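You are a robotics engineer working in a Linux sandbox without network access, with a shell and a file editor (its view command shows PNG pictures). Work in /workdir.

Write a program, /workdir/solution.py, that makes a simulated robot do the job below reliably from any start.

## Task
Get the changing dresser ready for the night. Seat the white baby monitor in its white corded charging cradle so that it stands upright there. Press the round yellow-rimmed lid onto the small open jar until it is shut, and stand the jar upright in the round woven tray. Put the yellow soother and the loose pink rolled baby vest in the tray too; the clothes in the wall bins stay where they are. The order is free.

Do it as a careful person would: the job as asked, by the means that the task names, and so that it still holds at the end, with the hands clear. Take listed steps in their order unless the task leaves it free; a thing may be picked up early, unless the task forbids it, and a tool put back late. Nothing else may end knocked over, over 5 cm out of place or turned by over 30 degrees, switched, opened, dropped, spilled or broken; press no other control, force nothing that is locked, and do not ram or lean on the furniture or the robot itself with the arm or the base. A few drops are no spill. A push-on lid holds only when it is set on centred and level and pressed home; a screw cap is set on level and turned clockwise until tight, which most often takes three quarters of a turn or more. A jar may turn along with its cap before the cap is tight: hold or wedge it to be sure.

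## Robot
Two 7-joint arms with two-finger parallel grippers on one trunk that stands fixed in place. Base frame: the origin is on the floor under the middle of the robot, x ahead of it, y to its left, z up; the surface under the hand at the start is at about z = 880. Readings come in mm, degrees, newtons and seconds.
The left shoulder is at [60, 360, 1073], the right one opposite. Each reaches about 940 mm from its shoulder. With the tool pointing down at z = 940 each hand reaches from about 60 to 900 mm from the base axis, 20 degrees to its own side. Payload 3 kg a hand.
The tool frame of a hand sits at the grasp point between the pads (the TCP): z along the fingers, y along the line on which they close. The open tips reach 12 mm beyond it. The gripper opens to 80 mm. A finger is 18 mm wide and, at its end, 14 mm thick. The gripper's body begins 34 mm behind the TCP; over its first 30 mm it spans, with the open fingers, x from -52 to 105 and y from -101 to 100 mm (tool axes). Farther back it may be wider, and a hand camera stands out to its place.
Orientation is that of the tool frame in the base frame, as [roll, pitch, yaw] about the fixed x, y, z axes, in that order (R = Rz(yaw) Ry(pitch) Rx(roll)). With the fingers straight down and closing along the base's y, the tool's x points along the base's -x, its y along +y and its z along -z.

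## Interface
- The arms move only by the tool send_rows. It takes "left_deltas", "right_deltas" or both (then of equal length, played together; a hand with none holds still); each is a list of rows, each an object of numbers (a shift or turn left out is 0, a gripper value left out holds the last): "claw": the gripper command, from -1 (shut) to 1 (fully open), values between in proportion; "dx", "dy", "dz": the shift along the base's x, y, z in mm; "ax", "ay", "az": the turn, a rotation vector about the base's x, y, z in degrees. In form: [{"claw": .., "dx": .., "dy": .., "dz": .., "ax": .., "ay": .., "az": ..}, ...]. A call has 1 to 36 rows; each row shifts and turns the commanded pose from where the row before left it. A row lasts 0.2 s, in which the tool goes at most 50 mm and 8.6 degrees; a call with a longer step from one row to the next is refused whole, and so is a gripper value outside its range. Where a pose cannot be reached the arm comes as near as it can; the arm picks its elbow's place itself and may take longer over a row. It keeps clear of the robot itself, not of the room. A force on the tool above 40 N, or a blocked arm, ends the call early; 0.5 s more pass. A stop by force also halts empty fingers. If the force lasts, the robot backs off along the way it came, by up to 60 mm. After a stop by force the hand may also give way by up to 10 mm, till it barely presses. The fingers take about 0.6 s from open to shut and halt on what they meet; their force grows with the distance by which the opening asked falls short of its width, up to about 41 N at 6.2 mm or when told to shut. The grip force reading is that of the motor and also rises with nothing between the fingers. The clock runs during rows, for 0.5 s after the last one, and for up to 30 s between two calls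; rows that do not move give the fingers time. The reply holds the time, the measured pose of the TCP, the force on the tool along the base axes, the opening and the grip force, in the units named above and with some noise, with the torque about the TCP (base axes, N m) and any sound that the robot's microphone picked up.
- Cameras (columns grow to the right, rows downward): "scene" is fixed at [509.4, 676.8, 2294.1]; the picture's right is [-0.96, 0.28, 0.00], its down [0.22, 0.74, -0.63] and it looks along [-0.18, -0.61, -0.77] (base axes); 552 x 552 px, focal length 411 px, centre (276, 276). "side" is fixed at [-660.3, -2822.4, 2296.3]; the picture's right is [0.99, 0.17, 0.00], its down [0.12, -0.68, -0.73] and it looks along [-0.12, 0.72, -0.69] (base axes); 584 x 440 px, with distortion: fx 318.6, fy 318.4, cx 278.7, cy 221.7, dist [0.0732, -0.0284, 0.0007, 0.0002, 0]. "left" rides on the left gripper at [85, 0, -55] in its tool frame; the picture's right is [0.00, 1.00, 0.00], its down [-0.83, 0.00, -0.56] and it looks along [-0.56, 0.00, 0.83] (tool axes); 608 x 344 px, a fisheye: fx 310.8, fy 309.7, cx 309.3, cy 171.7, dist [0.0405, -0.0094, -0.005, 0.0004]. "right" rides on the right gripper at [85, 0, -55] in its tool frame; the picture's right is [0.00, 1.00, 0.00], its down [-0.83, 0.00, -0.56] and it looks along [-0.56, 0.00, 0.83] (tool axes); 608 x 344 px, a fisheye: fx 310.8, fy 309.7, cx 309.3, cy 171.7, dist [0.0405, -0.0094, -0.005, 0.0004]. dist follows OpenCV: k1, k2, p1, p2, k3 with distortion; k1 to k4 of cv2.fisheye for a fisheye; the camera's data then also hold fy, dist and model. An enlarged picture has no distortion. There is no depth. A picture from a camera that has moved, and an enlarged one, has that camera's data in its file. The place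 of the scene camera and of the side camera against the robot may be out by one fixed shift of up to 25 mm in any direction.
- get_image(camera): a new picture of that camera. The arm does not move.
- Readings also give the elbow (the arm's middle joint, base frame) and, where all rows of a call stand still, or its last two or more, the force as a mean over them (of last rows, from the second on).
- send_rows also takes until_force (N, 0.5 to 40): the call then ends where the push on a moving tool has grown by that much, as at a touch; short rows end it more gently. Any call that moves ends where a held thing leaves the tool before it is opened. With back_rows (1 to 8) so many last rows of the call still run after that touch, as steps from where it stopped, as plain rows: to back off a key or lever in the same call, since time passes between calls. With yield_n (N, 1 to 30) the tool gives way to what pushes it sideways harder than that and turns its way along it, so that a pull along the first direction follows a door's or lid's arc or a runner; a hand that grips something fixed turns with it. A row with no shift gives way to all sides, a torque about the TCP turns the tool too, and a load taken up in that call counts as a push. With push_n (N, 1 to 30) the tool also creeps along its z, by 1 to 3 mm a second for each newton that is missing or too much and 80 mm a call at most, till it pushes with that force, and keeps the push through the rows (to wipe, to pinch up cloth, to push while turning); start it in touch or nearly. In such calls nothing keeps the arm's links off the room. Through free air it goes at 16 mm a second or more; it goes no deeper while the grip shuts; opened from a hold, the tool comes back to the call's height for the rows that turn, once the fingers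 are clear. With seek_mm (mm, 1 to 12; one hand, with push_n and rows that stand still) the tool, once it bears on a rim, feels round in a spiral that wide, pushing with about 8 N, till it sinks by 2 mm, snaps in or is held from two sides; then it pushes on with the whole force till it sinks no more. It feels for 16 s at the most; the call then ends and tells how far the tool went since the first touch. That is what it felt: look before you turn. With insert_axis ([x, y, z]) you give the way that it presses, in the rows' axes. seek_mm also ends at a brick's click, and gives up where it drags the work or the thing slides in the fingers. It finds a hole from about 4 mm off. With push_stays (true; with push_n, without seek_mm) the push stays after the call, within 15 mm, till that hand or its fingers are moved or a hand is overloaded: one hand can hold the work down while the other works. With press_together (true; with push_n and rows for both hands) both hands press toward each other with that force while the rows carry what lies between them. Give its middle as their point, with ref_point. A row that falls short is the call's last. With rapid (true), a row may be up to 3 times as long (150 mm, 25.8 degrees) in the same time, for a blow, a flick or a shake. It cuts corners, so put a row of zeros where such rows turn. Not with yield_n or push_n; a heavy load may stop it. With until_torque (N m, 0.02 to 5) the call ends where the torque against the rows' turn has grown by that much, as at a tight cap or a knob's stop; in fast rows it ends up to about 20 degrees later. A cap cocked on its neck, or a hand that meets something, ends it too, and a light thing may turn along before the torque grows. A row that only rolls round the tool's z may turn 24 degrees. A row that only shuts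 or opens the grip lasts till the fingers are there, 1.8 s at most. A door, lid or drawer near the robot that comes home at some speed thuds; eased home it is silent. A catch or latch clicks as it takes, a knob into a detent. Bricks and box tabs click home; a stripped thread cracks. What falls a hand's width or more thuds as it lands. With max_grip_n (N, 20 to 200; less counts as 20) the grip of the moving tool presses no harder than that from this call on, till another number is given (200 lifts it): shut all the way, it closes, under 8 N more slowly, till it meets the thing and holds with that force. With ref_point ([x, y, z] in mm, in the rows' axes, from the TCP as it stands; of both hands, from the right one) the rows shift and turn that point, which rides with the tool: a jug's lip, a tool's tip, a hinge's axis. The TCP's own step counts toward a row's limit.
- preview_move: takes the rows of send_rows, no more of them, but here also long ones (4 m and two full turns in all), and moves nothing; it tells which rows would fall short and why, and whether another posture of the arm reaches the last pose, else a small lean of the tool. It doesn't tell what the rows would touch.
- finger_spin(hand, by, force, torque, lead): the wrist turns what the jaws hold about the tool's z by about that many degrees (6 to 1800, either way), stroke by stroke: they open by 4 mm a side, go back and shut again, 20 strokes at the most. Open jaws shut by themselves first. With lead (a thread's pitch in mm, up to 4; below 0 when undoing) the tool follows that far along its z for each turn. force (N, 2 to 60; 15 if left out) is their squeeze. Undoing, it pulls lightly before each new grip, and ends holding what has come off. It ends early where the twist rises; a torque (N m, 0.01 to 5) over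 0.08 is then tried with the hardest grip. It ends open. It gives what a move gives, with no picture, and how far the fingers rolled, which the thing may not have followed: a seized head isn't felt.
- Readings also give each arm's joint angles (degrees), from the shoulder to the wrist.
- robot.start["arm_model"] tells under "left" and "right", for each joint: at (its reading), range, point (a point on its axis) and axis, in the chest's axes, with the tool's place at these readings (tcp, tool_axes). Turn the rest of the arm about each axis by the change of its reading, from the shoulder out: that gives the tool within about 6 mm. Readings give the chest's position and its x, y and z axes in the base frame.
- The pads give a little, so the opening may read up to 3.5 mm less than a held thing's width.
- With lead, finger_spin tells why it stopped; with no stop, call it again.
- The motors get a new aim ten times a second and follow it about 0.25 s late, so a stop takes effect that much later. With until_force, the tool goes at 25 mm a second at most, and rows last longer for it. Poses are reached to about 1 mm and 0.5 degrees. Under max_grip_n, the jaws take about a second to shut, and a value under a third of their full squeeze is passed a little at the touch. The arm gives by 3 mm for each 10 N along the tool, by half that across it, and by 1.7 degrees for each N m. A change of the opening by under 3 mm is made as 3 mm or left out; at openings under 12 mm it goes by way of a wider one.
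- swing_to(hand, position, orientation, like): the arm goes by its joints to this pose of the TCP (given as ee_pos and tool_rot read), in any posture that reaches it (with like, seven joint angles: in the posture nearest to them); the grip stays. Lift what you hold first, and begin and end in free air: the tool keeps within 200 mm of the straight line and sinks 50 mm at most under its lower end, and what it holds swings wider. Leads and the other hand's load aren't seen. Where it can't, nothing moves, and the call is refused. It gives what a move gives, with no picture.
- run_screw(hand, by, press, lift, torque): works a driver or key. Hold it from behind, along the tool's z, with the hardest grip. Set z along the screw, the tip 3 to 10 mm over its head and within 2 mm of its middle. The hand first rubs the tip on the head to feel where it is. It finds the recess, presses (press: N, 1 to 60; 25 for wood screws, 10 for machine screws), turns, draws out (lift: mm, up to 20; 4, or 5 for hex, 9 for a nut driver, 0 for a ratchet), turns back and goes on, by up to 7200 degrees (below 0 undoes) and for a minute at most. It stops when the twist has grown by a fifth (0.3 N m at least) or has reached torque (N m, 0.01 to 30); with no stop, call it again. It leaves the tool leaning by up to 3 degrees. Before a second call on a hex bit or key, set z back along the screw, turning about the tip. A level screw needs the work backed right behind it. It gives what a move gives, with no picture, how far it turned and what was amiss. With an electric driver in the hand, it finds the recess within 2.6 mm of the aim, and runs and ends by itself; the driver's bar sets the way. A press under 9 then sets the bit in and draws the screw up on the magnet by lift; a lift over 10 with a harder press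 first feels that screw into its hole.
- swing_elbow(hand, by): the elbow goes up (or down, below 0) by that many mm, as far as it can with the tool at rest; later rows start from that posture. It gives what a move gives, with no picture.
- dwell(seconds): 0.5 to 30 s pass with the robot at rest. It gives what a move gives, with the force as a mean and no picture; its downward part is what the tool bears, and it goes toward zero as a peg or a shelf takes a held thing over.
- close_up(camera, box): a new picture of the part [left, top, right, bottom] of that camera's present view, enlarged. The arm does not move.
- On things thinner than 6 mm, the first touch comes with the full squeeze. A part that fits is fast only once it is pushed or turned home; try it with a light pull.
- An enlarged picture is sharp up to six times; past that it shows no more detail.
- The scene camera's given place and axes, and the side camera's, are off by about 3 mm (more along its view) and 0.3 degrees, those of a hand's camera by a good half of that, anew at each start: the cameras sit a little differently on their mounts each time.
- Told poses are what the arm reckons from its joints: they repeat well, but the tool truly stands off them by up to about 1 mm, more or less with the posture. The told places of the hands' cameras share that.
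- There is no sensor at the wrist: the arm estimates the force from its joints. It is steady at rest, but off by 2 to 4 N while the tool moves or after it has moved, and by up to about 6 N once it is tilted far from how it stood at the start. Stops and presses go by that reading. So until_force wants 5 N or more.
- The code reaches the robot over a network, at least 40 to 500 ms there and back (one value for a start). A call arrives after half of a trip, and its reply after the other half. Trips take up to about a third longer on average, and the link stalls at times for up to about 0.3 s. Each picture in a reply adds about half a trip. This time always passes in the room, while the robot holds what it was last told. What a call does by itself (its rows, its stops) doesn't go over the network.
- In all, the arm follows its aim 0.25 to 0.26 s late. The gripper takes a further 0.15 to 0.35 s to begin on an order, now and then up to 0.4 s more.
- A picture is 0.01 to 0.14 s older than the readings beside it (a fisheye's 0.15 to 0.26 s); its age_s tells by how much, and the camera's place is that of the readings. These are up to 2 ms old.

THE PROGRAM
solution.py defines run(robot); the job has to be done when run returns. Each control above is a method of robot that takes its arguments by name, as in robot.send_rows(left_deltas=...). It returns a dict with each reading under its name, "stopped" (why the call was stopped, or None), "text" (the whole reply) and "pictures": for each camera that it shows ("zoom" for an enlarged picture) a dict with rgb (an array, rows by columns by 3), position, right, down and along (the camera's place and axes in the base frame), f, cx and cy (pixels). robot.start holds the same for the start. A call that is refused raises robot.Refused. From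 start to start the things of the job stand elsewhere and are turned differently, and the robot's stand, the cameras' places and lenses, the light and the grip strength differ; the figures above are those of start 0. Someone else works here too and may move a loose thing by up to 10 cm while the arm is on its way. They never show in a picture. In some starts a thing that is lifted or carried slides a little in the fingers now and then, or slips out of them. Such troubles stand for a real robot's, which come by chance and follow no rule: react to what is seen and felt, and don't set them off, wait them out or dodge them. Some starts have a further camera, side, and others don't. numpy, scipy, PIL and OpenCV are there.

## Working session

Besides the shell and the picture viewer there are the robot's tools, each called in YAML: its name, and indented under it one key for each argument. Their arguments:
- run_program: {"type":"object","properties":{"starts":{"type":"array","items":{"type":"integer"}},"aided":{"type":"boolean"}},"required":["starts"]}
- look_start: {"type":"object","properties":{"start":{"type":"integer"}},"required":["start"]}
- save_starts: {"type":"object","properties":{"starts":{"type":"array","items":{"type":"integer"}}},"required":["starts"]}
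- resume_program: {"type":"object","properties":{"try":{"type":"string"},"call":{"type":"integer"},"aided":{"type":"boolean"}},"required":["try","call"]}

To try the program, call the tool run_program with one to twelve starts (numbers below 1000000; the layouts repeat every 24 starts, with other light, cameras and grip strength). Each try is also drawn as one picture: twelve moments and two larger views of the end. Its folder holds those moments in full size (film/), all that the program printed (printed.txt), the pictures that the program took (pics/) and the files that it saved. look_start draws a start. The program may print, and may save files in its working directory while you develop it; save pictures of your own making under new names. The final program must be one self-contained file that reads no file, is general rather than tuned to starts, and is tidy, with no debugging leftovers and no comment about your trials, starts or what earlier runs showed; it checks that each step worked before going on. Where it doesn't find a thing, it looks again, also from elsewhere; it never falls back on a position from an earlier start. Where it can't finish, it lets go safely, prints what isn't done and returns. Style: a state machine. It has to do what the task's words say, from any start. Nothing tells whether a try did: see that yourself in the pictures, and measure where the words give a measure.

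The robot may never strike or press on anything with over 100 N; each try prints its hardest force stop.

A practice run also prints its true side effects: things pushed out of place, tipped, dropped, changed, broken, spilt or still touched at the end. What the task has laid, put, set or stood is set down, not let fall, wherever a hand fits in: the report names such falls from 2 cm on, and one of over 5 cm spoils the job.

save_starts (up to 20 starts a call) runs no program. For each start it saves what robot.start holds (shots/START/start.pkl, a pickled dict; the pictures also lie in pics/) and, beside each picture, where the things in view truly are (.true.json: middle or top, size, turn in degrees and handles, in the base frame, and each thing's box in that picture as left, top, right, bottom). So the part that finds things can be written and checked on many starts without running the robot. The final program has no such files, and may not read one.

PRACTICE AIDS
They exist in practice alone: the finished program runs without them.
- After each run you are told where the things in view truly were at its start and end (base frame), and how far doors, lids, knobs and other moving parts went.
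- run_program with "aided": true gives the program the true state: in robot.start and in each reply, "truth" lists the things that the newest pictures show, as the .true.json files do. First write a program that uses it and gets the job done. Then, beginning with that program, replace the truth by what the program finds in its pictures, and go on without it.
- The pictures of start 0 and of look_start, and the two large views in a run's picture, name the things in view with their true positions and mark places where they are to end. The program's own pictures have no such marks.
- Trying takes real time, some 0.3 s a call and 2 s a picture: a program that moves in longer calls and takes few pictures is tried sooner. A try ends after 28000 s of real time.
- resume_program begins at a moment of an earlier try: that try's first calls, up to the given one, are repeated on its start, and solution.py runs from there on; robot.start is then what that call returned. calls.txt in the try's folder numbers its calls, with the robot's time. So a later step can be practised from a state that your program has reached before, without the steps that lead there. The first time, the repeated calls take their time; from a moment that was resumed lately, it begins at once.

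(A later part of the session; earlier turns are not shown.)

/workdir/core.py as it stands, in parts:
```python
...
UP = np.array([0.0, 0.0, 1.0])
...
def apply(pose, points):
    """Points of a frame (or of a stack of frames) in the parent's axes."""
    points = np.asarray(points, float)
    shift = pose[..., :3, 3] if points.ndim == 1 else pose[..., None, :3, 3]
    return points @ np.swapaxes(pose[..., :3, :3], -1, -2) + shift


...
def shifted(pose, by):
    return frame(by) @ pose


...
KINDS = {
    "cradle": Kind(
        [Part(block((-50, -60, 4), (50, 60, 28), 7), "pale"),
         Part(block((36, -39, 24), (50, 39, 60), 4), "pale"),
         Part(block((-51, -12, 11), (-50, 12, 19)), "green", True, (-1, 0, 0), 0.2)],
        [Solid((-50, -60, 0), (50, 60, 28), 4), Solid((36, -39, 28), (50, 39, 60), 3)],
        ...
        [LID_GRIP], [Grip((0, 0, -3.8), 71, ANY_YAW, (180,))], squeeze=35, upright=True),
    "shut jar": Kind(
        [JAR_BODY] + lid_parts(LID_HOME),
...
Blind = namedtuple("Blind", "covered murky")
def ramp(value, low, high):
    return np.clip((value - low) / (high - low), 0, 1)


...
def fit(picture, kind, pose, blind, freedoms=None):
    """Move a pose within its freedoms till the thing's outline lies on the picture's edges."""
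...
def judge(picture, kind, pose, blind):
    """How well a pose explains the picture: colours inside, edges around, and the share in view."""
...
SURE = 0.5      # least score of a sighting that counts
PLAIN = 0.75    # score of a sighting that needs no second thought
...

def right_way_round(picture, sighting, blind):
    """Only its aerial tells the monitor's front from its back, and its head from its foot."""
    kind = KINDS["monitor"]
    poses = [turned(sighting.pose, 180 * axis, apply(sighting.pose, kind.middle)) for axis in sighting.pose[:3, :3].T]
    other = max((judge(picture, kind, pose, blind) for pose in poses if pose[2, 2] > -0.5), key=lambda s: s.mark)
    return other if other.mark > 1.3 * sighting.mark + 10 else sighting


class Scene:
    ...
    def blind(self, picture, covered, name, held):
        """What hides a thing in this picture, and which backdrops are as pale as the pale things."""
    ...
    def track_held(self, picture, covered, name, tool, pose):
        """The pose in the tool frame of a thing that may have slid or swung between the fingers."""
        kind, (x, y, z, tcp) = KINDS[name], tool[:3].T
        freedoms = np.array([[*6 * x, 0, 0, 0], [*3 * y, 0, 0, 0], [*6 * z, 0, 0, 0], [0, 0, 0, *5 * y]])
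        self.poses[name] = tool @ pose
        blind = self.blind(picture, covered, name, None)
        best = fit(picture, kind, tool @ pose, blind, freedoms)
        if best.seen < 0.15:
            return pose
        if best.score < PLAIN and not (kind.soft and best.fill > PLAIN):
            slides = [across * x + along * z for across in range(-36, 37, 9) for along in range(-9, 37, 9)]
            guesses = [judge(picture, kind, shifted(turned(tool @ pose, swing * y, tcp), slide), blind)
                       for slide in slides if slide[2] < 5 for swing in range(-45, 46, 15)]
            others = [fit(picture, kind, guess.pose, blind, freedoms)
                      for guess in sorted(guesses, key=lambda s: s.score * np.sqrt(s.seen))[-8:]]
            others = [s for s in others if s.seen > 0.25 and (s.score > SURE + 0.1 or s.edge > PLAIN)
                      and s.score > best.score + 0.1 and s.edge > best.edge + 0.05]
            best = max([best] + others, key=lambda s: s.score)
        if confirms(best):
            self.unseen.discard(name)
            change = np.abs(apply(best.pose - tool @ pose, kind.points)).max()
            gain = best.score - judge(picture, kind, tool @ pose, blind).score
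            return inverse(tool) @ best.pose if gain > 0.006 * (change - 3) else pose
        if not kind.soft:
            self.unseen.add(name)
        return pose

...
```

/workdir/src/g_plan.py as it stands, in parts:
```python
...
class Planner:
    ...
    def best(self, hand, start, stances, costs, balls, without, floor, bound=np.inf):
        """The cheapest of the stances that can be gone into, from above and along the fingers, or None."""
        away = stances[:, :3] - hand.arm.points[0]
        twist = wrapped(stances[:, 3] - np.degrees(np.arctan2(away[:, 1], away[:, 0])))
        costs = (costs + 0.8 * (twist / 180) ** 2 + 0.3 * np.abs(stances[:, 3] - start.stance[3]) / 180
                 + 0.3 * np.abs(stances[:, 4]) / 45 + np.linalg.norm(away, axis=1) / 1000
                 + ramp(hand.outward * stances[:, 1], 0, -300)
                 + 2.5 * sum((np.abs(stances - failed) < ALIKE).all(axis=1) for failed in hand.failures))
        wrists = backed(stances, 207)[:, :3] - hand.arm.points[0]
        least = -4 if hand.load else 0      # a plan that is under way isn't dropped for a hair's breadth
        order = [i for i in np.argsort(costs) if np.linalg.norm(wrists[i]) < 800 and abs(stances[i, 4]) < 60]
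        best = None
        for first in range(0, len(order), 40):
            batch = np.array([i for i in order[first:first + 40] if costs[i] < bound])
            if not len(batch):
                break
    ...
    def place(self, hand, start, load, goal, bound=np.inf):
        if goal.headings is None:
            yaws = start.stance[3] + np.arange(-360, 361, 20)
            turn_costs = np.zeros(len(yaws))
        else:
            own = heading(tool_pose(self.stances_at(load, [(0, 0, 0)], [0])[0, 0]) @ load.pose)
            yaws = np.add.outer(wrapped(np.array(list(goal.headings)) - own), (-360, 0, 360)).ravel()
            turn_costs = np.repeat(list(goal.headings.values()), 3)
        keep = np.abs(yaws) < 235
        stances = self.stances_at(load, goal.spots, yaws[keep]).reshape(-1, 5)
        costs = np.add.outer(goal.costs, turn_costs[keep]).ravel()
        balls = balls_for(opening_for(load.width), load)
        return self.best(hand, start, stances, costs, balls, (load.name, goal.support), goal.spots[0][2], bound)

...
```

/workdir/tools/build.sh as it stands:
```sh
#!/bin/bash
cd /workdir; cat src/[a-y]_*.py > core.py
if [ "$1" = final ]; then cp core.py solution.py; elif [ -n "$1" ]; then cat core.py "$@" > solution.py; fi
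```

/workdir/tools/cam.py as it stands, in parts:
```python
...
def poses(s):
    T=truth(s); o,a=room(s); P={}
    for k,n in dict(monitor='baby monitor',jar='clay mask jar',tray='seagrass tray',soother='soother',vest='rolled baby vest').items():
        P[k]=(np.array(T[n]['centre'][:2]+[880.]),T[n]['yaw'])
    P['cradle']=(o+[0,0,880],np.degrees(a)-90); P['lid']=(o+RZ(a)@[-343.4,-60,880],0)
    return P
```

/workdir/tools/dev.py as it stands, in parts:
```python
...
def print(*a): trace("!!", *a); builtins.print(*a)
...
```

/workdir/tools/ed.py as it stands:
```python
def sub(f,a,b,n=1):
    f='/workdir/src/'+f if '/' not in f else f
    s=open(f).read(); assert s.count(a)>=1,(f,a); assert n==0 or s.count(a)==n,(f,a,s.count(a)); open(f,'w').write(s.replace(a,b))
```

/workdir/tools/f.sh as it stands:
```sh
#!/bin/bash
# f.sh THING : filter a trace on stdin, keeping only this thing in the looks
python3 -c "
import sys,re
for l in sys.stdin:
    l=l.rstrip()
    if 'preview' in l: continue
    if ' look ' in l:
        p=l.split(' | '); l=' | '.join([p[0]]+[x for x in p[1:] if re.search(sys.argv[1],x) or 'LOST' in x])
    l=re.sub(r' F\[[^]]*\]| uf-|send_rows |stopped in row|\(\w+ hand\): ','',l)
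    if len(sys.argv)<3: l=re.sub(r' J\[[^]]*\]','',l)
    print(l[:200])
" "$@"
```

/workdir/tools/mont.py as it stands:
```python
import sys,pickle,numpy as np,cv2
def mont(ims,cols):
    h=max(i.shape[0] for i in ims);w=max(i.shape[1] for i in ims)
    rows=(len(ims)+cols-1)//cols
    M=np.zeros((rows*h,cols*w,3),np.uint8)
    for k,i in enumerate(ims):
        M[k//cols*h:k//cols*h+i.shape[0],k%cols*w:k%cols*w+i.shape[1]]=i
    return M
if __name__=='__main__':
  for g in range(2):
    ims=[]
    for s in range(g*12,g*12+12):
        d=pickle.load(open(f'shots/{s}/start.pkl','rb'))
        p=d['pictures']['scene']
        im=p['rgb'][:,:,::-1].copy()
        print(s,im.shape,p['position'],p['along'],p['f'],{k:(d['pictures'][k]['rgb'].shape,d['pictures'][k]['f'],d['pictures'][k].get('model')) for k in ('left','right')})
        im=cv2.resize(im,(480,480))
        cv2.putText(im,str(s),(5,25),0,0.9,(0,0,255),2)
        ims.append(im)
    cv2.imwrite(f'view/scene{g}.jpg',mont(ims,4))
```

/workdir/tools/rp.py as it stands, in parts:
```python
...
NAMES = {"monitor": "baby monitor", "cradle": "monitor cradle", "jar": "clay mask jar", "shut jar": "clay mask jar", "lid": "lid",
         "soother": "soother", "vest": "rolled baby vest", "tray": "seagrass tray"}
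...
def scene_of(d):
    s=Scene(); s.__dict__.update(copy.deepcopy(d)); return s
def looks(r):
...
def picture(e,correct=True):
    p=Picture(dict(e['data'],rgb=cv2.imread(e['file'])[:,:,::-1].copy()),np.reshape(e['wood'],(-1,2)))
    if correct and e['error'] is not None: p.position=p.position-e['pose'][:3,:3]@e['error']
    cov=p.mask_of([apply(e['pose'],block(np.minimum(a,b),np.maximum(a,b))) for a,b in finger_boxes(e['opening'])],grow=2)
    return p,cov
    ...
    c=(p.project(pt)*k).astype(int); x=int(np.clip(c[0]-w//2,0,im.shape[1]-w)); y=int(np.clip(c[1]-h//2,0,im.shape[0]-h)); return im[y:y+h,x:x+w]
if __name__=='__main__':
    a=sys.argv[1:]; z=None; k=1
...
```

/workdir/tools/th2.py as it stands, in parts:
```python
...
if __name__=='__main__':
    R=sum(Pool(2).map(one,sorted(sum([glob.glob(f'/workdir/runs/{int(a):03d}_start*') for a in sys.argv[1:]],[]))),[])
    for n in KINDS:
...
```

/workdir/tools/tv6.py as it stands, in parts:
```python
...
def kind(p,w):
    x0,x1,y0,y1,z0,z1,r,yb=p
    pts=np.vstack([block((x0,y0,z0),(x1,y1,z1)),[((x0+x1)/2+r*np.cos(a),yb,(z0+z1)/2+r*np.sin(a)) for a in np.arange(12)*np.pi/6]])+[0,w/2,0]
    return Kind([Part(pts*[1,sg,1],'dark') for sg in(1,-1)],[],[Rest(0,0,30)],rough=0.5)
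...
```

```bash
cd /workdir; awk '/MOVE monitor/{f=1} f' runs/021_start323/trace.txt | tools/f.sh 'monit' | head -120; cd tools;  OMP_NUM_THREADS=1 timeout 200 python3 th.py 21.323:199 21.323:202 21.323:204 21.328:90
```

```text
  MOVE monitor right cost 2.8 w34 [513 18 976 62 22] -> [506 -34 976 -42 22] STAGE cpu1.0
APPROACH
  #159 t224 r n11 [501.4 -4.6 1040.4 62.0 22.0] w68.0 g0.2
  #160 look r | monito s0.90v0.9 e[1.0 -0.3]
  #161 t227 r n9 uf8 [508.1 6.6 1008.5 61.0 22.0] w68.0 g0.1
  #162 look r | monito s0.93v0.8 e[1.5 0.1]
  #163 t230 r n10 uf8 [514.0 19.5 975.5 61.0 21.9] w68.0 g0.1
  #164 look r | monito s0.97v0.6 e[1.5 0.1]
GRASP
  #165 t232 r n1 [513.7 19.7 975.6 61.0 21.9] w34.0 g34.9
  #166 t233 r n2 [513.9 19.6 975.6 61.0 22.0] w34.0 g35.3
  #167 t235 r n4 [513.8 19.5 990.8 61.0 21.8] w34.0 g35.0
  #168 look r | *monito s0.96v0.5 e[1.3 -0.1 -0.6] in[28.3 -0.7 92.5]
CARRY
  #170 t238 r n11 [510.7 -6.6 990.8 9.4 22.0] w34.0 g35.0
  #171 look r | *monito s0.96v0.6 e[1.5 -1.1 -0.6] in[28.8 -0.6 92.4]
  #172 t241 r n11 [506.1 -33.0 991.5 -42.2 21.7] w34.0 g35.5
  #173 look r | *monito s0.97v0.6 e[1.3 -1.6 -0.9] in[28.4 -0.5 92.4]
SET_DOWN
  #174 t244 r n21 uf6 [506.1 -32.9 976.1 -42.5 21.5] w34.0 g34.9  9 TOUCH
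RELEASE
  #175 t246 r n2 [506.1 -32.9 976.0 -42.5 21.5] w68.0 g0.0
  #176 t248 r n7 [487.0 -16.0 1041.1 -42.5 21.5] w68.0 g0.1
  #177 look r | monito s0.87v1.0 e[1.0 -1.4]
SURVEY
  #179 t251 r n10 [357.9 -280.4 1220.4 3.1 -8.0] w79.9 g0.0
  #180 look r | monito s0.82v0.9 e[1.0 -1.4]
  #181 t253 swing_elb r n0 [358.2 -279.9 1220.4 3.1 -8.0] w79.9 g0.1
CHOOSE
  MOVE monitor left cost 4.7 w34 [505 -33 976 -43 30] -> [703 178 1004 -87 30]  cpu0.3
APPROACH
  #183 t256 r n7 [250.1 -470.4 1229.2 -0.1 0.1] w79.9 g0.0
  #185 t260 l n15 [480.2 -10.0 1036.9 -42.9 30.0] w68.0 g0.1
  #186 look l | monito s0.87v1.0 e[0.9 -0.7]
  #187 t262 l n9 uf8 [492.2 -20.1 1006.4 -42.9 30.0] w68.0 g0.0
  #188 look l | monito s0.92v0.9 e[0.4 -0.7]
  #189 t265 l n9 uf8 [504.6 -32.4 976.1 -42.3 29.8] w68.0 g0.1
  #190 look l | monito s0.96v0.6 e[0.8 -0.6]
GRASP
  #191 t268 l n1 [504.6 -32.3 976.2 -42.4 29.8] w34.0 g35.1
  #192 t269 l n2 [504.6 -32.3 976.2 -42.4 29.8] w34.0 g35.3
  #193 t270 l n4 [504.8 -31.8 990.4 -42.4 29.8] w34.0 g35.4
  #194 look l | *monito s0.97v0.6 e[0.4 -0.2 1.1] in[39.9 -0.2 86.9]
CARRY
  #196 t272 l n5 [528.1 8.1 996.4 -50.9 30.1] w34.0 g35.4
  #197 look l | *monito s0.97v0.6 e[-0.3 0.2 1.0] in[40.3 0.1 86.9]
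  #198 t274 l n5 [553.0 50.9 1002.6 -60.1 29.4] w33.7 g32.9
  #199 look l | *monito s0.86v0.6 e[0.9 -1.7 26.2] in[48.8 0.4 83.1]
  #201 t277 l n5 [576.0 88.5 1007.8 -69.1 29.5] w33.3 g32.0
  #202 look l | *monito s0.80v0.6 e[-0.2 -1.7 30.3] in[50.2 0.2 83.5]
  #203 t279 l n5 [600.2 127.5 1013.0 -77.9 30.2] w33.3 g32.1
  #204 look l | *monito s0.81v0.6 e[0.5 -1.2 28.5]T1 in[50.9 0.7 84.3]
  #205 t281 l n5 [623.5 165.2 1020.0 -86.6 30.5] w33.3 g32.0
  #206 look l | *monito s0.93v0.8 e[-0.2 -1.9 2.9]T1 in[63.3 0.1 107.9]
  #207 t285 l n20 uf7 [623.8 164.8 1008.2 -86.6 30.7] w33.3 g31.4  7 TOUCH
  #208 t287 l n2 [623.9 164.8 1008.2 -86.6 30.7] w68.3 g0.1
  #209 t288 l n6 [622.5 182.9 1038.9 -86.6 30.4] w68.3 g0.1
SURVEY
  #211 t292 l n15 [331.2 130.9 1219.4 1.3 -7.9] w79.9 g0.1
  #212 look l | cradle s0.85v0.3 LOST | monito s0.65v1.0 @[622 162 936]y3 e[-1.9 -2.6]
  #214 t297 l n10 [249.3 470.5 1229.1 -0.1 0.1] w79.9 g0.1
  #216 t300 r n7 [341.5 -268.4 1219.9 1.3 -8.2] w79.9 g0.1
  #217 look r | monito s0.82v0.6 e[-1.9 -2.6]
CHOOSE
  MOVE monitor left cost 5.1 w34 [622 170 976 -87 30] -> [703 179 1004 -87 30]  cpu0.1
APPROACH
  #219 t303 r n7 [249.9 -470.2 1229.7 0.1 -0.0] w79.9 g0.1
  #221 t306 l n15 [620.2 204.8 1037.5 -87.2 30.0] w67.7 g0.1
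  #222 look l | monito s0.82v1.0 e[-0.8 -1.2]
  #223 t309 l n9 uf8 [622.1 190.0 1005.9 -87.1 29.9] w67.7 g0.1
  #224 look l | monito s0.87v0.9 e[-0.4 -0.1]
  #225 t312 l n9 uf8 [623.7 173.3 975.6 -86.7 30.1] w67.7 g0.1
  #226 look l | monito s0.96v0.6 e[-0.3 -0.8]
GRASP
  #227 t314 l n1 [623.7 173.3 975.6 -86.7 30.1] w34.0 g35.2
  #228 t316 l n2 [623.7 173.3 975.6 -86.7 30.1] w34.0 g35.7
  #229 t317 l n4 [623.4 173.3 990.2 -86.7 30.1] w34.0 g35.3
  #230 look l | *monito s0.96v0.6 e[-0.1 -0.1 0.8] in[40.0 0.2 85.9]
CARRY
  #232 t319 l n4 [623.4 173.4 1016.7 -86.7 29.9] w34.0 g35.2
  #233 look l | *monito s0.97v0.6 e[-0.4 -0.4 1.6]T1 in[40.1 0.1 85.5]
  #234 t321 l n4 [662.8 175.6 1016.9 -87.7 30.3] w34.0 g34.9
  #235 look l | *monito s0.97v0.4 e[0.1 -0.6 2.3] in[39.2 0.1 84.4]
  #236 t323 l n4 [701.7 178.0 1016.9 -88.9 30.0] w34.0 g35.0
  #237 look l | *monito s0.96v0.4 e[-0.5 0.1 3.2] in[39.4 -0.1 84.3]
SET_DOWN
  #238 t326 l n21 uf6 [702.7 178.7 1003.8 -88.7 30.1] w34.0 g35.0  8 TOUCH
RELEASE
  #239 t327 l n2 [702.0 178.6 1003.6 -88.7 30.0] w68.0 g0.0
  #240 t329 l n7 [700.3 212.6 1064.0 -88.7 30.0] w68.0 g0.0
  #241 look l | monito s0.77v0.6 e[-0.6 0.8]
SURVEY
  #243 t335 l n24 [332.5 130.5 1219.4 1.8 -7.9] w79.9 g0.1
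  #244 look l | monito s0.54v0.3 e[-0.6 0.8]
CHOOSE
FINISH
  #246 t338 l n10 [249.9 469.9 1229.7 -0.2 -0.2] w79.9 g0.2
camera errors ['[0.1 -0.4 0.2]', '[1.1 0.9 -4.4]']
!! tries {'monitor': 3} pics 87 cpu 32
21.323:199 monitor err [ 0.9 -1.7 26.2] tilt 1 true 0 t0.1
21.323:202 monitor err [-0.2 -1.7 30.3] tilt 1 true 0 t0.0
21.323:204 monitor err [ 0.5 -1.2 28.5] tilt 1 true 1 t0.0
21.328:90 monitor err [-1.2 -1.8  0.6] tilt 1 true 0 t0.0
```

View /workdir/view/a.jpg

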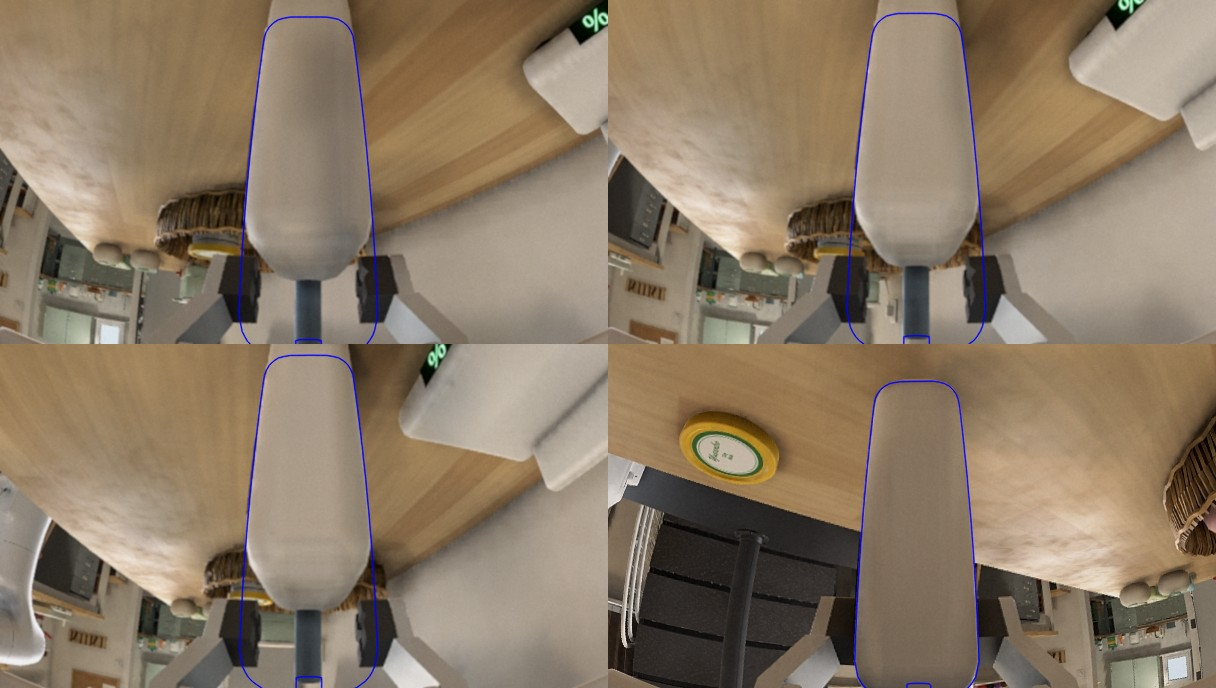

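```bash
cd /workdir/tools; cat > th3.py <<'E'
from rp import *
np.set_printoptions(precision=2,suppress=True,linewidth=200)
for a in sys.argv[1:]:
    r,n=a.split(':'); Ls=looks(r); i=[j for j,e in enumerate(Ls) if e['n']==int(n)][0]; e=Ls[i]
    while Ls[i-1]['load']: i-=1
    L=Ls[i]['load']; p,cov=picture(e); sc=scene_of(e['scene']); k=KINDS[L.name]; T=e['T'].get(NAMES[L.name])
    tool=e['pose']@np.diag([1,min((e['opening']+2.5)/L.width,1),1,1]); x,y,z,tcp=tool[:3].T
    fr=np.array([[*6 * x, 0, 0, 0], [*3 * y, 0, 0, 0], [*6 * z, 0, 0, 0], [0, 0, 0, *5 * y]])
    sc.poses[L.name]=tool@L.pose; b=sc.blind(p,cov,L.name,None); print(a)
    for drop in (0,8,16,24,32):
        s=fit(p,k,shifted(tool@L.pose,-drop*UP),b,fr); c=apply(s.pose,(k.points.min(0)+k.points.max(0))/2)
        s2=judge(p,k,s.pose,Blind(b.covered,b.covered))
        print('  ',drop,c-T['centre'],np.array(s[1:]),'nomurk',np.array(s2[1:]))
E
OMP_NUM_THREADS=1 timeout 300 python3 th3.py 21.323:197 21.323:199 21.323:202 21.319:16 21.319:40 21.319:45 21.319:51 21.319:103 21.328:90 20.222:20 20.222:27
```

```text
21.323:197
   0 [-0.21  0.11  0.91] [0.99 0.97 0.59 0.97 0.  ] nomurk [1.   0.96 0.82 0.97 0.  ]
   8 [-0.1   0.03 -0.76] [0.99 0.96 0.6  0.96 0.  ] nomurk [1.   0.93 0.83 0.94 0.  ]
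   16 [ -0.13  -0.03 -15.76] [0.88 0.53 0.76 0.26 0.  ] nomurk [0.9  0.49 0.88 0.26 0.  ]
   24 [ -0.08  -0.12 -22.72] [0.85 0.49 0.84 0.23 0.  ] nomurk [0.86 0.44 0.92 0.22 0.  ]
   32 [ -0.07  -0.2  -29.42] [0.82 0.4  0.9  0.2  0.  ] nomurk [0.83 0.36 0.93 0.19 0.  ]
21.323:199
   0 [ 1.03 -1.89 25.43] [0.99 0.81 0.63 0.85 0.  ] nomurk [0.99 0.76 0.82 0.82 0.  ]
   8 [ 0.85 -1.64 17.71] [  0.99   0.91   0.7    0.92 451.99] nomurk [  0.99   0.77   0.85   0.82 451.99]
   16 [ 0.67 -1.42  9.94] [   0.99    0.92    0.78    0.92 1030.5 ] nomurk [   0.99    0.81    0.87    0.84 1030.5 ]
   24 [ 0.64 -1.41  3.34] [   0.99    0.98    0.84    0.96 1387.24] nomurk [   0.99    0.93    0.89    0.93 1387.24]
   32 [ 0.58 -1.32 -3.36] [   0.98    0.74    0.88    0.78 1104.47] nomurk [   0.98    0.69    0.89    0.75 1104.47]
21.323:202
   0 [-0.01 -2.19 30.74] [0.97 0.78 0.63 0.8  0.  ] nomurk [0.96 0.73 0.82 0.74 0.  ]
   8 [-0.1  -1.94 22.97] [  0.97   0.9    0.7    0.86 182.37] nomurk [  0.95   0.76   0.85   0.74 182.37]
   16 [-0.16 -1.73 16.1 ] [  0.97   0.89   0.77   0.86 669.59] nomurk [  0.94   0.79   0.86   0.76 669.59]
   24 [-0.2  -1.6   3.37] [   0.98    0.97    0.88    0.94 1263.77] nomurk [   0.98    0.96    0.89    0.92 1263.77]
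   32 [-0.2  -1.59  3.01] [   0.98    0.97    0.88    0.94 1251.43] nomurk [   0.98    0.97    0.89    0.93 1251.43]
21.319:16
   0 [ 0.55  1.34 -0.81] [1.   0.96 0.45 0.97 0.  ] nomurk [1.   0.92 0.84 0.94 0.  ]
   8 [ 0.66  1.55 -2.44] [0.99 0.95 0.45 0.95 0.  ] nomurk [1.   0.83 0.84 0.88 0.  ]
   16 [  0.67   1.54 -16.05] [0.86 0.51 0.58 0.24 0.  ] nomurk [0.91 0.46 0.88 0.26 0.  ]
   24 [  0.66   1.56 -24.26] [0.81 0.47 0.67 0.2  0.  ] nomurk [0.86 0.42 0.92 0.22 0.  ]
   32 [  0.63   1.48 -31.06] [0.79 0.41 0.72 0.18 0.  ] nomurk [0.84 0.34 0.92 0.19 0.  ]
21.319:40
   0 [ 0.95  0.34 13.52] [1.   0.77 0.39 0.83 0.  ] nomurk [1.   0.75 0.85 0.82 0.  ]
   8 [0.83 0.36 2.11] [  0.98   0.95   0.49   0.93 593.84] nomurk [  0.99   0.9    0.87   0.91 593.84]
   16 [ 0.75  0.34 -0.44] [  0.97   0.88   0.51   0.87 517.34] nomurk [  0.99   0.85   0.88   0.87 517.34]
   24 [ 0.8   0.35 -9.47] [  0.91   0.7    0.59   0.6  389.51] nomurk [  0.94   0.65   0.92   0.61 389.51]
   32 [  0.75   0.32 -16.82] [  0.89   0.6    0.64   0.44 213.63] nomurk [  0.92   0.52   0.91   0.44 213.63]
21.319:45
   0 [ 0.7  -0.35 13.58] [1.   0.69 0.34 0.78 0.  ] nomurk [1.   0.54 0.85 0.68 0.  ]
   8 [ 0.36 -0.21  2.35] [  0.99   0.94   0.44   0.94 786.22] nomurk [  0.99   0.79   0.87   0.84 786.22]
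   16 [ 0.08 -0.12  2.39] [  0.99   0.95   0.44   0.94 785.17] nomurk [  0.99   0.77   0.87   0.83 785.17]
   24 [ 0.85 -0.28 -9.37] [  0.9    0.66   0.54   0.58 461.65] nomurk [  0.94   0.52   0.92   0.55 461.65]
   32 [  0.94  -0.25 -17.14] [  0.87   0.54   0.58   0.4  204.63] nomurk [  0.92   0.42   0.91   0.39 204.63]
21.319:51
   0 [ 0.11 -0.46 15.02] [1.   0.95 0.41 0.96 0.  ] nomurk [1.   0.61 0.83 0.72 0.  ]
   8 [ 0.15 -0.69  7.02] [  0.99   0.96   0.45   0.96 451.75] nomurk [  1.     0.6    0.85   0.71 451.75]
   16 [ 0.15 -0.76  2.33] [  0.99   0.97   0.48   0.95 628.09] nomurk [  0.99   0.75   0.87   0.81 628.09]
   24 [ 0.17 -0.82 -7.45] [  0.95   0.69   0.54   0.65 391.81] nomurk [  0.97   0.57   0.92   0.61 391.81]
   32 [  0.21  -0.98 -15.49] [  0.92   0.43   0.56   0.4  210.04] nomurk [  0.95   0.43   0.91   0.43 210.04]
21.319:103
   0 [-0.79  0.09 -0.55] [1.   0.95 0.42 0.96 0.  ] nomurk [1.   0.68 0.84 0.77 0.  ]
   8 [-0.81  0.29 -8.55] [0.96 0.71 0.46 0.37 0.  ] nomurk [0.98 0.42 0.85 0.29 0.  ]
   16 [ -0.82   0.44 -16.55] [0.93 0.48 0.51 0.27 0.  ] nomurk [0.96 0.35 0.88 0.25 0.  ]
   24 [ -0.84   0.62 -22.87] [0.91 0.42 0.55 0.24 0.  ] nomurk [0.94 0.33 0.92 0.24 0.  ]
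   32 [ -0.89   0.85 -30.48] [0.88 0.24 0.55 0.18 0.  ] nomurk [0.93 0.25 0.92 0.21 0.  ]
21.328:90
   0 [-1.45 -1.99 -0.42] [0.99 0.75 0.45 0.81 0.  ] nomurk [0.99 0.76 0.84 0.83 0.  ]
   8 [-1.81 -2.13 -3.35] [0.98 0.69 0.47 0.75 0.  ] nomurk [0.99 0.61 0.85 0.71 0.  ]
   16 [ -1.5   -2.01 -15.77] [0.86 0.37 0.59 0.21 0.  ] nomurk [0.91 0.39 0.88 0.24 0.  ]
   24 [ -1.45  -1.97 -23.77] [0.81 0.35 0.67 0.18 0.  ] nomurk [0.86 0.35 0.92 0.2  0.  ]
   32 [ -1.35  -1.87 -30.99] [0.78 0.3  0.74 0.16 0.  ] nomurk [0.83 0.27 0.93 0.17 0.  ]
20.222:20
   0 [-0.49  0.82 17.25] [   0.71    0.44    0.51    0.25 2502.83] nomurk [   0.83    0.38    0.89    0.32 2502.83]
   8 [-0.33  0.72  0.29] [    0.91     0.8      0.56     0.43 13391.9 ] nomurk [    0.94     0.62     0.85     0.39 13391.9 ]
   16 [-0.33  0.72  0.21] [    0.91     0.8      0.56     0.43 13394.28] nomurk [    0.94     0.62     0.85     0.39 13394.28]
   24 [-0.68  0.83 -7.34] [   0.78    0.4     0.53    0.2  6946.58] nomurk [   0.86    0.32    0.82    0.22 6946.58]
   32 [ -0.88   0.81 -16.33] [   0.62    0.29    0.48    0.1  2250.53] nomurk [   0.77    0.25    0.78    0.15 2250.53]
20.222:27
   0 [ 9.7  -3.74 14.82] [   0.61    0.34    0.31    0.2  5935.64] nomurk [   0.9     0.24    0.9     0.37 5935.64]
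   8 [ 5.44 -1.67  2.74] [    0.89     0.57     0.31     0.55 15277.51] nomurk [    0.96     0.48     0.85     0.59 15277.51]
   16 [ 6.97 -2.51  2.54] [    0.89     0.54     0.31     0.53 14831.22] nomurk [    0.97     0.46     0.86     0.58 14831.22]
   24 [ 9.77 -3.87 -9.  ] [   0.6     0.25    0.31    0.13 6268.34] nomurk [   0.87    0.18    0.84    0.24 6268.34]
   32 [  7.25  -4.6  -17.98] [   0.34    0.2     0.31    0.04 1868.15] nomurk [   0.77    0.18    0.79    0.19 1868.15]
```

```bash
cd /workdir/tools; cp -r ../src /tmp/src_021; cp ../core.py /tmp/core_021.py; python3 - <<'E'
from ed import sub
sub('e_scene.py','''def right_way_round(''','''def merit(sighting):
    """The score, and more for marks in view: they show a slide along the outline, which the outline doesn't."""
    return sighting.score + 0.05 * np.log1p(sighting.mark / 100)


def right_way_round(''')
sub('e_scene.py','''        if best.score < PLAIN and not (kind.soft and best.fill > PLAIN):
''','''        starts = [shifted(tool @ pose, -drop * UP) for drop in (8, 16, 24, 32)]
        if best.score < PLAIN and not (kind.soft and best.fill > PLAIN):
''')
sub('e_scene.py','''            others = [fit(picture, kind, guess.pose, blind, freedoms)
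                      for guess in sorted(guesses, key=lambda s: s.score * np.sqrt(s.seen))[-8:]]
            others = [s for s in others if s.seen > 0.25 and (s.score > SURE + 0.1 or s.edge > PLAIN)
                      and s.score > best.score + 0.1 and s.edge > best.edge + 0.05]
            best = max([best] + others, key=lambda s: s.score)
''','''            starts += [guess.pose for guess in sorted(guesses, key=lambda s: s.score * np.sqrt(s.seen))[-8:]]
        others = [fit(picture, kind, start, blind, freedoms) for start in starts]
        others = [s for s in others if s.seen > 0.25 and (s.score > SURE + 0.1 or s.edge > PLAIN)
                  and merit(s) > merit(best) + 0.08 and s.edge > min(best.edge + 0.05, 0.9)]
        best = max([best] + others, key=merit)
''')
sub('e_scene.py','''gain = best.score - judge(picture, kind, tool @ pose, blind).score''','''gain = merit(best) - merit(judge(picture, kind, tool @ pose, blind))''')
E
./build.sh
cat > th4.py <<'E'
"""held tracking replay, sequential; prints the worst errors and all slides found"""
from rp import *
from multiprocessing import Pool
np.set_printoptions(precision=1,suppress=True,linewidth=200)
def one(d):
    r=os.path.basename(d).replace('_start','.'); out=[]; cur=None
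    for e in looks(r):
        L=e['load']
        if not L or os.environ.get('W') and L.name not in os.environ['W'].split(','): cur=None; continue
        if cur is None: cur=first=L.pose
        p,cov=picture(e); k=KINDS[L.name]
        T=[t for t in e['truth'] if NAMES[L.name] in t['name'] and t.get('centre',[0,0,2000])[2]<1130 and (t['name']==NAMES[L.name] or L.name=='shut jar')]
        sq=e['pose']@np.diag([1,min((e['opening']+2.5)/L.width,1),1,1]); sc=scene_of(e['scene']); sc.__dict__.setdefault('anchor',None)
        cur=sc.track_held(p,cov,L.name,sq,cur); m=(k.points.min(0)+k.points.max(0))/2
        c=apply(e['pose']@cur,m); c0=apply(e['pose']@first,m)
        T=min(T,key=lambda t:np.linalg.norm(c-t['centre'])) if T else None
        out.append((L.name,r,e['n'],np.linalg.norm(c-T['centre']) if T else np.nan,np.linalg.norm(c-c0),np.linalg.norm(c0-T['centre']) if T else np.nan,L.name in sc.unseen))
    return out
if __name__=='__main__':
    R=sum(Pool(2).map(one,sorted(sum([glob.glob(f'/workdir/runs/{int(a):03d}_start*') for a in sys.argv[1:]],[])),1),[])
    for n in KINDS:
        X=[x for x in R if x[0]==n]
        if not X: continue
        A=np.array([x[3:] for x in X],float); print(n,len(A),'unseen',[x[1:3] for x in X if x[6]],'err pct',np.nanpercentile(A[:,0],[50,90,97,100]),'no truth',np.isnan(A[:,0]).sum())
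        for i in np.argsort(-np.where(np.isnan(A[:,0]),A[:,1],A[:,0]))[:7]: print('   ',X[i][1:3],'err, slide found, true slide',A[i,:3])
E
OMP_NUM_THREADS=1 timeout 570 python3 th4.py 14 20 21 | cut -c1-220
```

```text
jar 22 unseen [] err pct [1.4 2.1 2.2 2.2] no truth 0
    ('021.323', 87) err, slide found, true slide [2.2 2.4 1.5]
    ('021.323', 85) err, slide found, true slide [2.1 2.2 1.7]
    ('021.323', 76) err, slide found, true slide [2.1 1.5 2. ]
    ('021.323', 79) err, slide found, true slide [2.  1.6 1. ]
    ('021.323', 81) err, slide found, true slide [2.  1.1 1.5]
    ('021.323', 89) err, slide found, true slide [1.7 1.5 1.4]
    ('021.329', 76) err, slide found, true slide [1.7 0.4 1.5]
lid 195 unseen [] err pct [1.1 1.7 1.8 2.1] no truth 0
    ('021.329', 108) err, slide found, true slide [2.1 0.6 2.4]
    ('021.323', 107) err, slide found, true slide [1.9 1.7 2. ]
    ('021.329', 115) err, slide found, true slide [1.9 0.9 1.9]
    ('014.81', 106) err, slide found, true slide [1.8 0.5 1.8]
    ('021.323', 114) err, slide found, true slide [1.8 1.8 2.4]
    ('021.325', 112) err, slide found, true slide [1.8 0.7 2.1]
    ('021.323', 117) err, slide found, true slide [1.8 1.8 2. ]
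shut jar 266 unseen [] err pct [ 1.6  2.6  3.3 13.6] no truth 0
    ('014.78', 143) err, slide found, true slide [13.6 13.5  1.9]
    ('014.90', 172) err, slide found, true slide [8.8 7.1 2.4]
    ('014.90', 169) err, slide found, true slide [8.7 7.1 1.9]
    ('014.90', 164) err, slide found, true slide [8.7 7.4 1.8]
    ('014.90', 174) err, slide found, true slide [8.6 7.1 1.8]
    ('014.90', 166) err, slide found, true slide [8.5 7.1 1.7]
    ('021.325', 239) err, slide found, true slide [4.2 6.5 2.3]
monitor 321 unseen [('014.74', 32)] err pct [1.4 2.4 3.3 5.6] no truth 0
    ('014.74', 28) err, slide found, true slide [5.6 5.  0.8]
    ('021.319', 57) err, slide found, true slide [ 3.8 11.1 14.9]
    ('021.323', 202) err, slide found, true slide [ 3.7 29.6 33.2]
    ('021.323', 199) err, slide found, true slide [ 3.6 24.6 28.3]
    ('020.217', 155) err, slide found, true slide [3.6 3.4 2.1]
    ('014.74', 32) err, slide found, true slide [3.5 3.1 1.2]
    ('014.74', 30) err, slide found, true slide [3.5 3.1 1.2]
soother 246 unseen [] err pct [1.1 2.1 4.3 5.2] no truth 0
    ('014.81', 44) err, slide found, true slide [5.2 4.9 0.5]
    ('014.81', 31) err, slide found, true slide [5.  4.8 0.9]
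    ('014.81', 34) err, slide found, true slide [4.6 4.9 0.4]
    ('014.81', 40) err, slide found, true slide [4.5 4.9 0.6]
    ('014.81', 38) err, slide found, true slide [4.5 4.5 0.6]
    ('014.81', 23) err, slide found, true slide [4.5 4.2 0.9]
    ('014.81', 42) err, slide found, true slide [4.4 5.  0.7]
vest 228 unseen [] err pct [4.8 7.7 8.5 9. ] no truth 0
    ('021.313', 57) err, slide found, true slide [9.  9.4 2.2]
    ('021.313', 59) err, slide found, true slide [8.9 9.5 2.4]
    ('014.104', 65) err, slide found, true slide [8.8 8.9 2.5]
    ('020.204', 58) err, slide found, true slide [8.6 8.3 4. ]
    ('014.104', 68) err, slide found, true slide [8.6 9.  2.7]
    ('014.80', 68) err, slide found, true slide [8.6 8.5 2.8]
    ('020.32', 68) err, slide found, true slide [8.5 9.6 3.5]
```

```bash
cd /workdir/tools; cp /tmp/core_021.py ../core.py; W="monitor,shut jar,vest" OMP_NUM_THREADS=1 timeout 400 python3 th4.py 14 | cut -c1-220; ./build.sh;  OMP_NUM_THREADS=1 timeout 100 python3 th.py 14.74:32 14.74:28 14.78:143 14.90:164 21.313:57 14.81:44
```

```text
shut jar 95 unseen [] err pct [ 1.6  3.   8.7 13.6] no truth 0
    ('014.78', 143) err, slide found, true slide [13.6 13.5  1.9]
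    ('014.90', 172) err, slide found, true slide [8.8 7.1 2.4]
    ('014.90', 169) err, slide found, true slide [8.7 7.1 1.9]
    ('014.90', 164) err, slide found, true slide [8.7 7.4 1.8]
    ('014.90', 174) err, slide found, true slide [8.6 7.1 1.8]
    ('014.90', 166) err, slide found, true slide [8.5 7.1 1.7]
    ('014.101', 130) err, slide found, true slide [3.3 0.9 2.8]
monitor 95 unseen [('014.74', 32)] err pct [1.1 2.2 3.2 5.6] no truth 0
    ('014.74', 28) err, slide found, true slide [5.6 5.  0.8]
    ('014.74', 32) err, slide found, true slide [3.5 3.1 1.2]
    ('014.74', 30) err, slide found, true slide [3.5 3.1 1.2]
    ('014.74', 53) err, slide found, true slide [3.1 2.5 1.4]
    ('014.103', 29) err, slide found, true slide [2.7 2.5 1.7]
    ('014.74', 50) err, slide found, true slide [2.6 2.1 2.1]
    ('014.101', 170) err, slide found, true slide [2.4 1.8 1. ]
vest 76 unseen [] err pct [4.7 7.5 8.5 8.8] no truth 0
    ('014.104', 65) err, slide found, true slide [8.8 8.9 2.5]
    ('014.104', 68) err, slide found, true slide [8.6 9.  2.7]
    ('014.80', 68) err, slide found, true slide [8.6 8.5 2.8]
    ('014.104', 61) err, slide found, true slide [8.2 8.1 2.7]
    ('014.104', 63) err, slide found, true slide [8.  8.8 2.3]
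    ('014.80', 71) err, slide found, true slide [7.9 8.  2.2]
    ('014.80', 64) err, slide found, true slide [7.9 7.8 2.4]
14.74:32 monitor err [-0.6  1.4 -2.8] tilt 89 true 101 t1.6
14.74:28 monitor err [ 0.9  4.1 -2.3] tilt 57 true 69 t1.7
14.78:143 shut jar err [ 0.8 11.8  6.3] tilt 1 true 8 t0.2
14.90:164 shut jar err [ 1.2 -5.3  2.7] tilt 3 true 0 t2.3
21.313:57 vest err [-1.1 -0.5 -8.9] tilt 0 true 0 t0.1
14.81:44 soother err [-0.4  2.7 -4.4] tilt 81 true 71 t0.1
```

View /workdir/view/a.jpg

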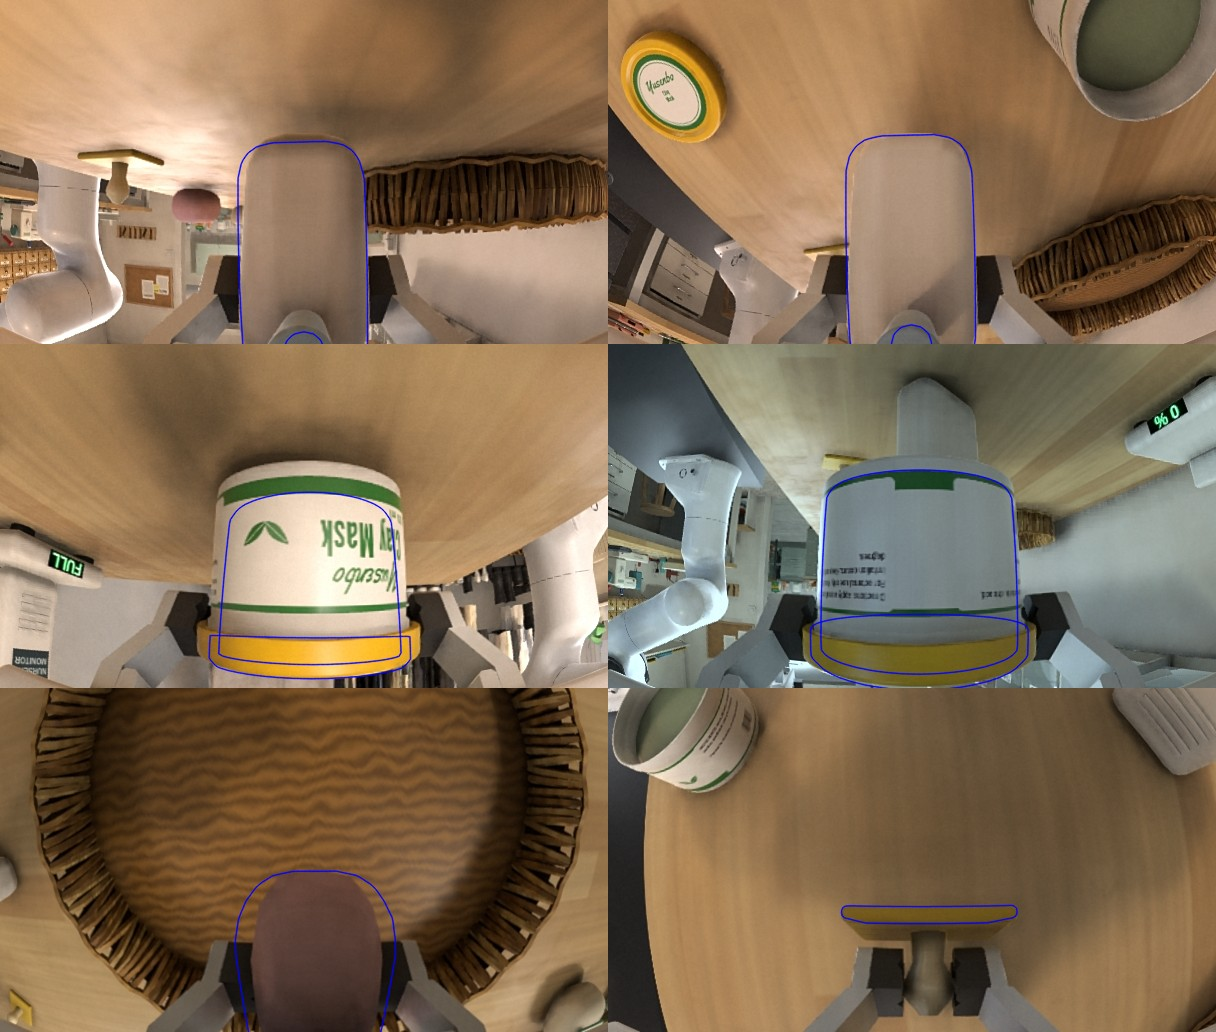

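```bash
cd /workdir/tools; cat dbg.py; python3 - <<'E'
from ed import sub
sub('g_plan.py','''                 + ramp(hand.outward * stances[:, 1], 0, -300)
''','''                 + ramp(hand.outward * stances[:, 1], 0, -300) - 1.0 * over_it
''')
sub('g_plan.py','''        costs = (costs + 0.8 * (twist''','''        over_it = (np.abs(stances - hand.stance)[:, (0, 1, 3)] < 10).all(axis=1)
        costs = (costs + 0.8 * (twist''')
E
./build.sh; tail -3 ../runs/021_start318/calls.txt; cat > /workdir/solution.py <<'E'
def run(robot):
    pass
E
```

```text
from rp import *
from fake import Fake, J
def job_at(run,n,start):
    e={e['n']:e for e in looks(run)}[n]
    r=Fake(start); j=Job(r); j.scene.__dict__.update(copy.deepcopy(e['after']))
    for h in j.hands:
        if h.side==e['side']: h.reading=dict(h.reading,**e['reading']); r.st.update(e['reading'])
    return j,e
if __name__=='__main__':
    for run,n,s in(('12.61',28,61),('12.62',28,62)):
        j,e=job_at(run,n,s)
        print(j.scene.poses['monitor'].round(2), {k:j.scene.middle(k).round() for k in j.scene.poses})
        picks=j.planner.picks('monitor')
        for h,g,p in picks: print(h.side,g.width,g.yaws,round(p.cost,1),p.stance.round(),p.joints.round())
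        print(len(j.free_spots('monitor')))
206 258.1 s get_image
207 258.7 s preview_move
208 261.5 s send_rows
```

```bash
cd /workdir/tools; python3 - <<'E'
from ed import sub
sub('g_plan.py',''' - 1.0 * over_it
''','''
''')
sub('g_plan.py','''        over_it = (np.abs(stances - hand.stance)[:, (0, 1, 3)] < 10).all(axis=1)
''','')
sub('g_plan.py','''        costs = np.add.outer(goal.costs, turn_costs[keep]).ravel()
''','''        already_over = (start is hand) & (np.abs(stances - start.stance)[:, (0, 1, 3)] < 10).all(axis=1)
        costs = np.add.outer(goal.costs, turn_costs[keep]).ravel() - already_over
''')
E
./build.sh; cat ../solution.py
```

```text
def run(robot):
    pass
```

resume_program:
  try: "021_start318"
  call: 208
  aided: true

```text
start 318: the program ran to its end; ended at 262 s after 0 calls; force stops 0; side effects: soother tipped; picture: runs/022_start318/film.png
truly, at the start (base frame, mm): baby monitor middle [600.0, 31.0, 951.0], turned -99.0 degrees; monitor cradle seat top [690.0, 108.0, 908.0], turned -94.0 degrees; shaver charger middle [-1840.0, -2246.0, 875.0], turned 86.0 degrees; clay mask jar middle [381.0, 182.0, 905.0], turned -12.0 degrees; seagrass tray middle [479.0, -431.0, 904.0], turned 1.0 degrees; soother middle [552.0, -49.0, 895.0], turned -134.0 degrees; rolled baby vest middle [457.0, -155.0, 902.0], turned 102.0 degrees; week rack wednesday bin middle [707.0, -252.0, 1194.0], turned to -0.0 degrees (shut 0.0, open 48.0); week rack thursday bin middle [697.0, -384.0, 1194.0], turned to -0.0 degrees (shut 0.0, open 48.0); rolled baby vest middle [718.0, -358.0, 1178.0], turned -94.0 degrees; rolled baby leggings middle [713.0, -412.0, 1178.0], turned -94.0 degrees; week rack tuesday bin middle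 [717.0, -120.0, 1194.0], turned to -0.0 degrees (shut 0.0, open 48.0); week rack monday bin middle [727.0, 11.0, 1194.0], turned to -0.0 degrees (shut 0.0, open 48.0); week rack friday bin middle [687.0, -515.0, 1194.0], turned to -0.0 degrees (shut 0.0, open 48.0); tissue box middle [691.0, -303.0, 1464.0], turned -94.0 degrees; rolled baby leggings middle [703.0, -544.0, 1178.0], turned -94.0 degrees
truly, at the end (base frame, mm): baby monitor middle [686.0, 109.0, 979.0], turned -95.0 degrees; monitor cradle seat top [690.0, 108.0, 908.0], turned -94.0 degrees; shaver charger middle [-1840.0, -2246.0, 875.0], turned 86.0 degrees; clay mask jar middle [421.0, -487.0, 911.0], turned -52.0 degrees; seagrass tray middle [479.0, -431.0, 904.0], turned 1.0 degrees; soother middle [492.0, -379.0, 901.0], turned -34.0 degrees; rolled baby vest middle [507.0, -456.0, 908.0], turned 42.0 degrees; lid middle [421.0, -487.0, 934.0], turned -24.0 degrees; rolled used nappy middle [308.0, -685.0, 905.0], turned 26.0 degrees; rolled used nappy middle [398.0, -692.0, 905.0], turned -4.0 degrees; week rack friday bin middle [687.0, -515.0, 1194.0], turned to -0.0 degrees (shut 0.0, open 48.0)
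truly, parts that move: week rack wednesday bin turns from 0 (shut) to 48 (open) degrees: -0 at the start, -0 to -0 on the way, -0 at the end; week rack thursday bin turns from 0 (shut) to 48 (open) degrees: -0 at the start, -0 to -0 on the way, -0 at the end; week rack tuesday bin turns from 0 (shut) to 48 (open) degrees: -0 at the start, -0 to -0 on the way, -0 at the end; week rack monday bin turns from 0 (shut) to 48 (open) degrees: -0 at the start, -0 to -0 on the way, -0 at the end; week rack friday bin turns from 0 (shut) to 48 (open) degrees: -0 at the start, -0 to -0 on the way, -0 at the end; changing dresser nappy drawer slides from 0 (shut) to 340 (open) mm: 0 at the start, 0 to 0 on the way, 0 at the end; week rack saturday bin turns from 0 (shut) to 48 (open) degrees: -0 at the start, -0 to -0 on the way, -0 at the end; changing dresser cream drawer slides from 0 (shut) to 340 (open) mm: 0 at the start, 0 to 0 on the way, 0 at the end
```

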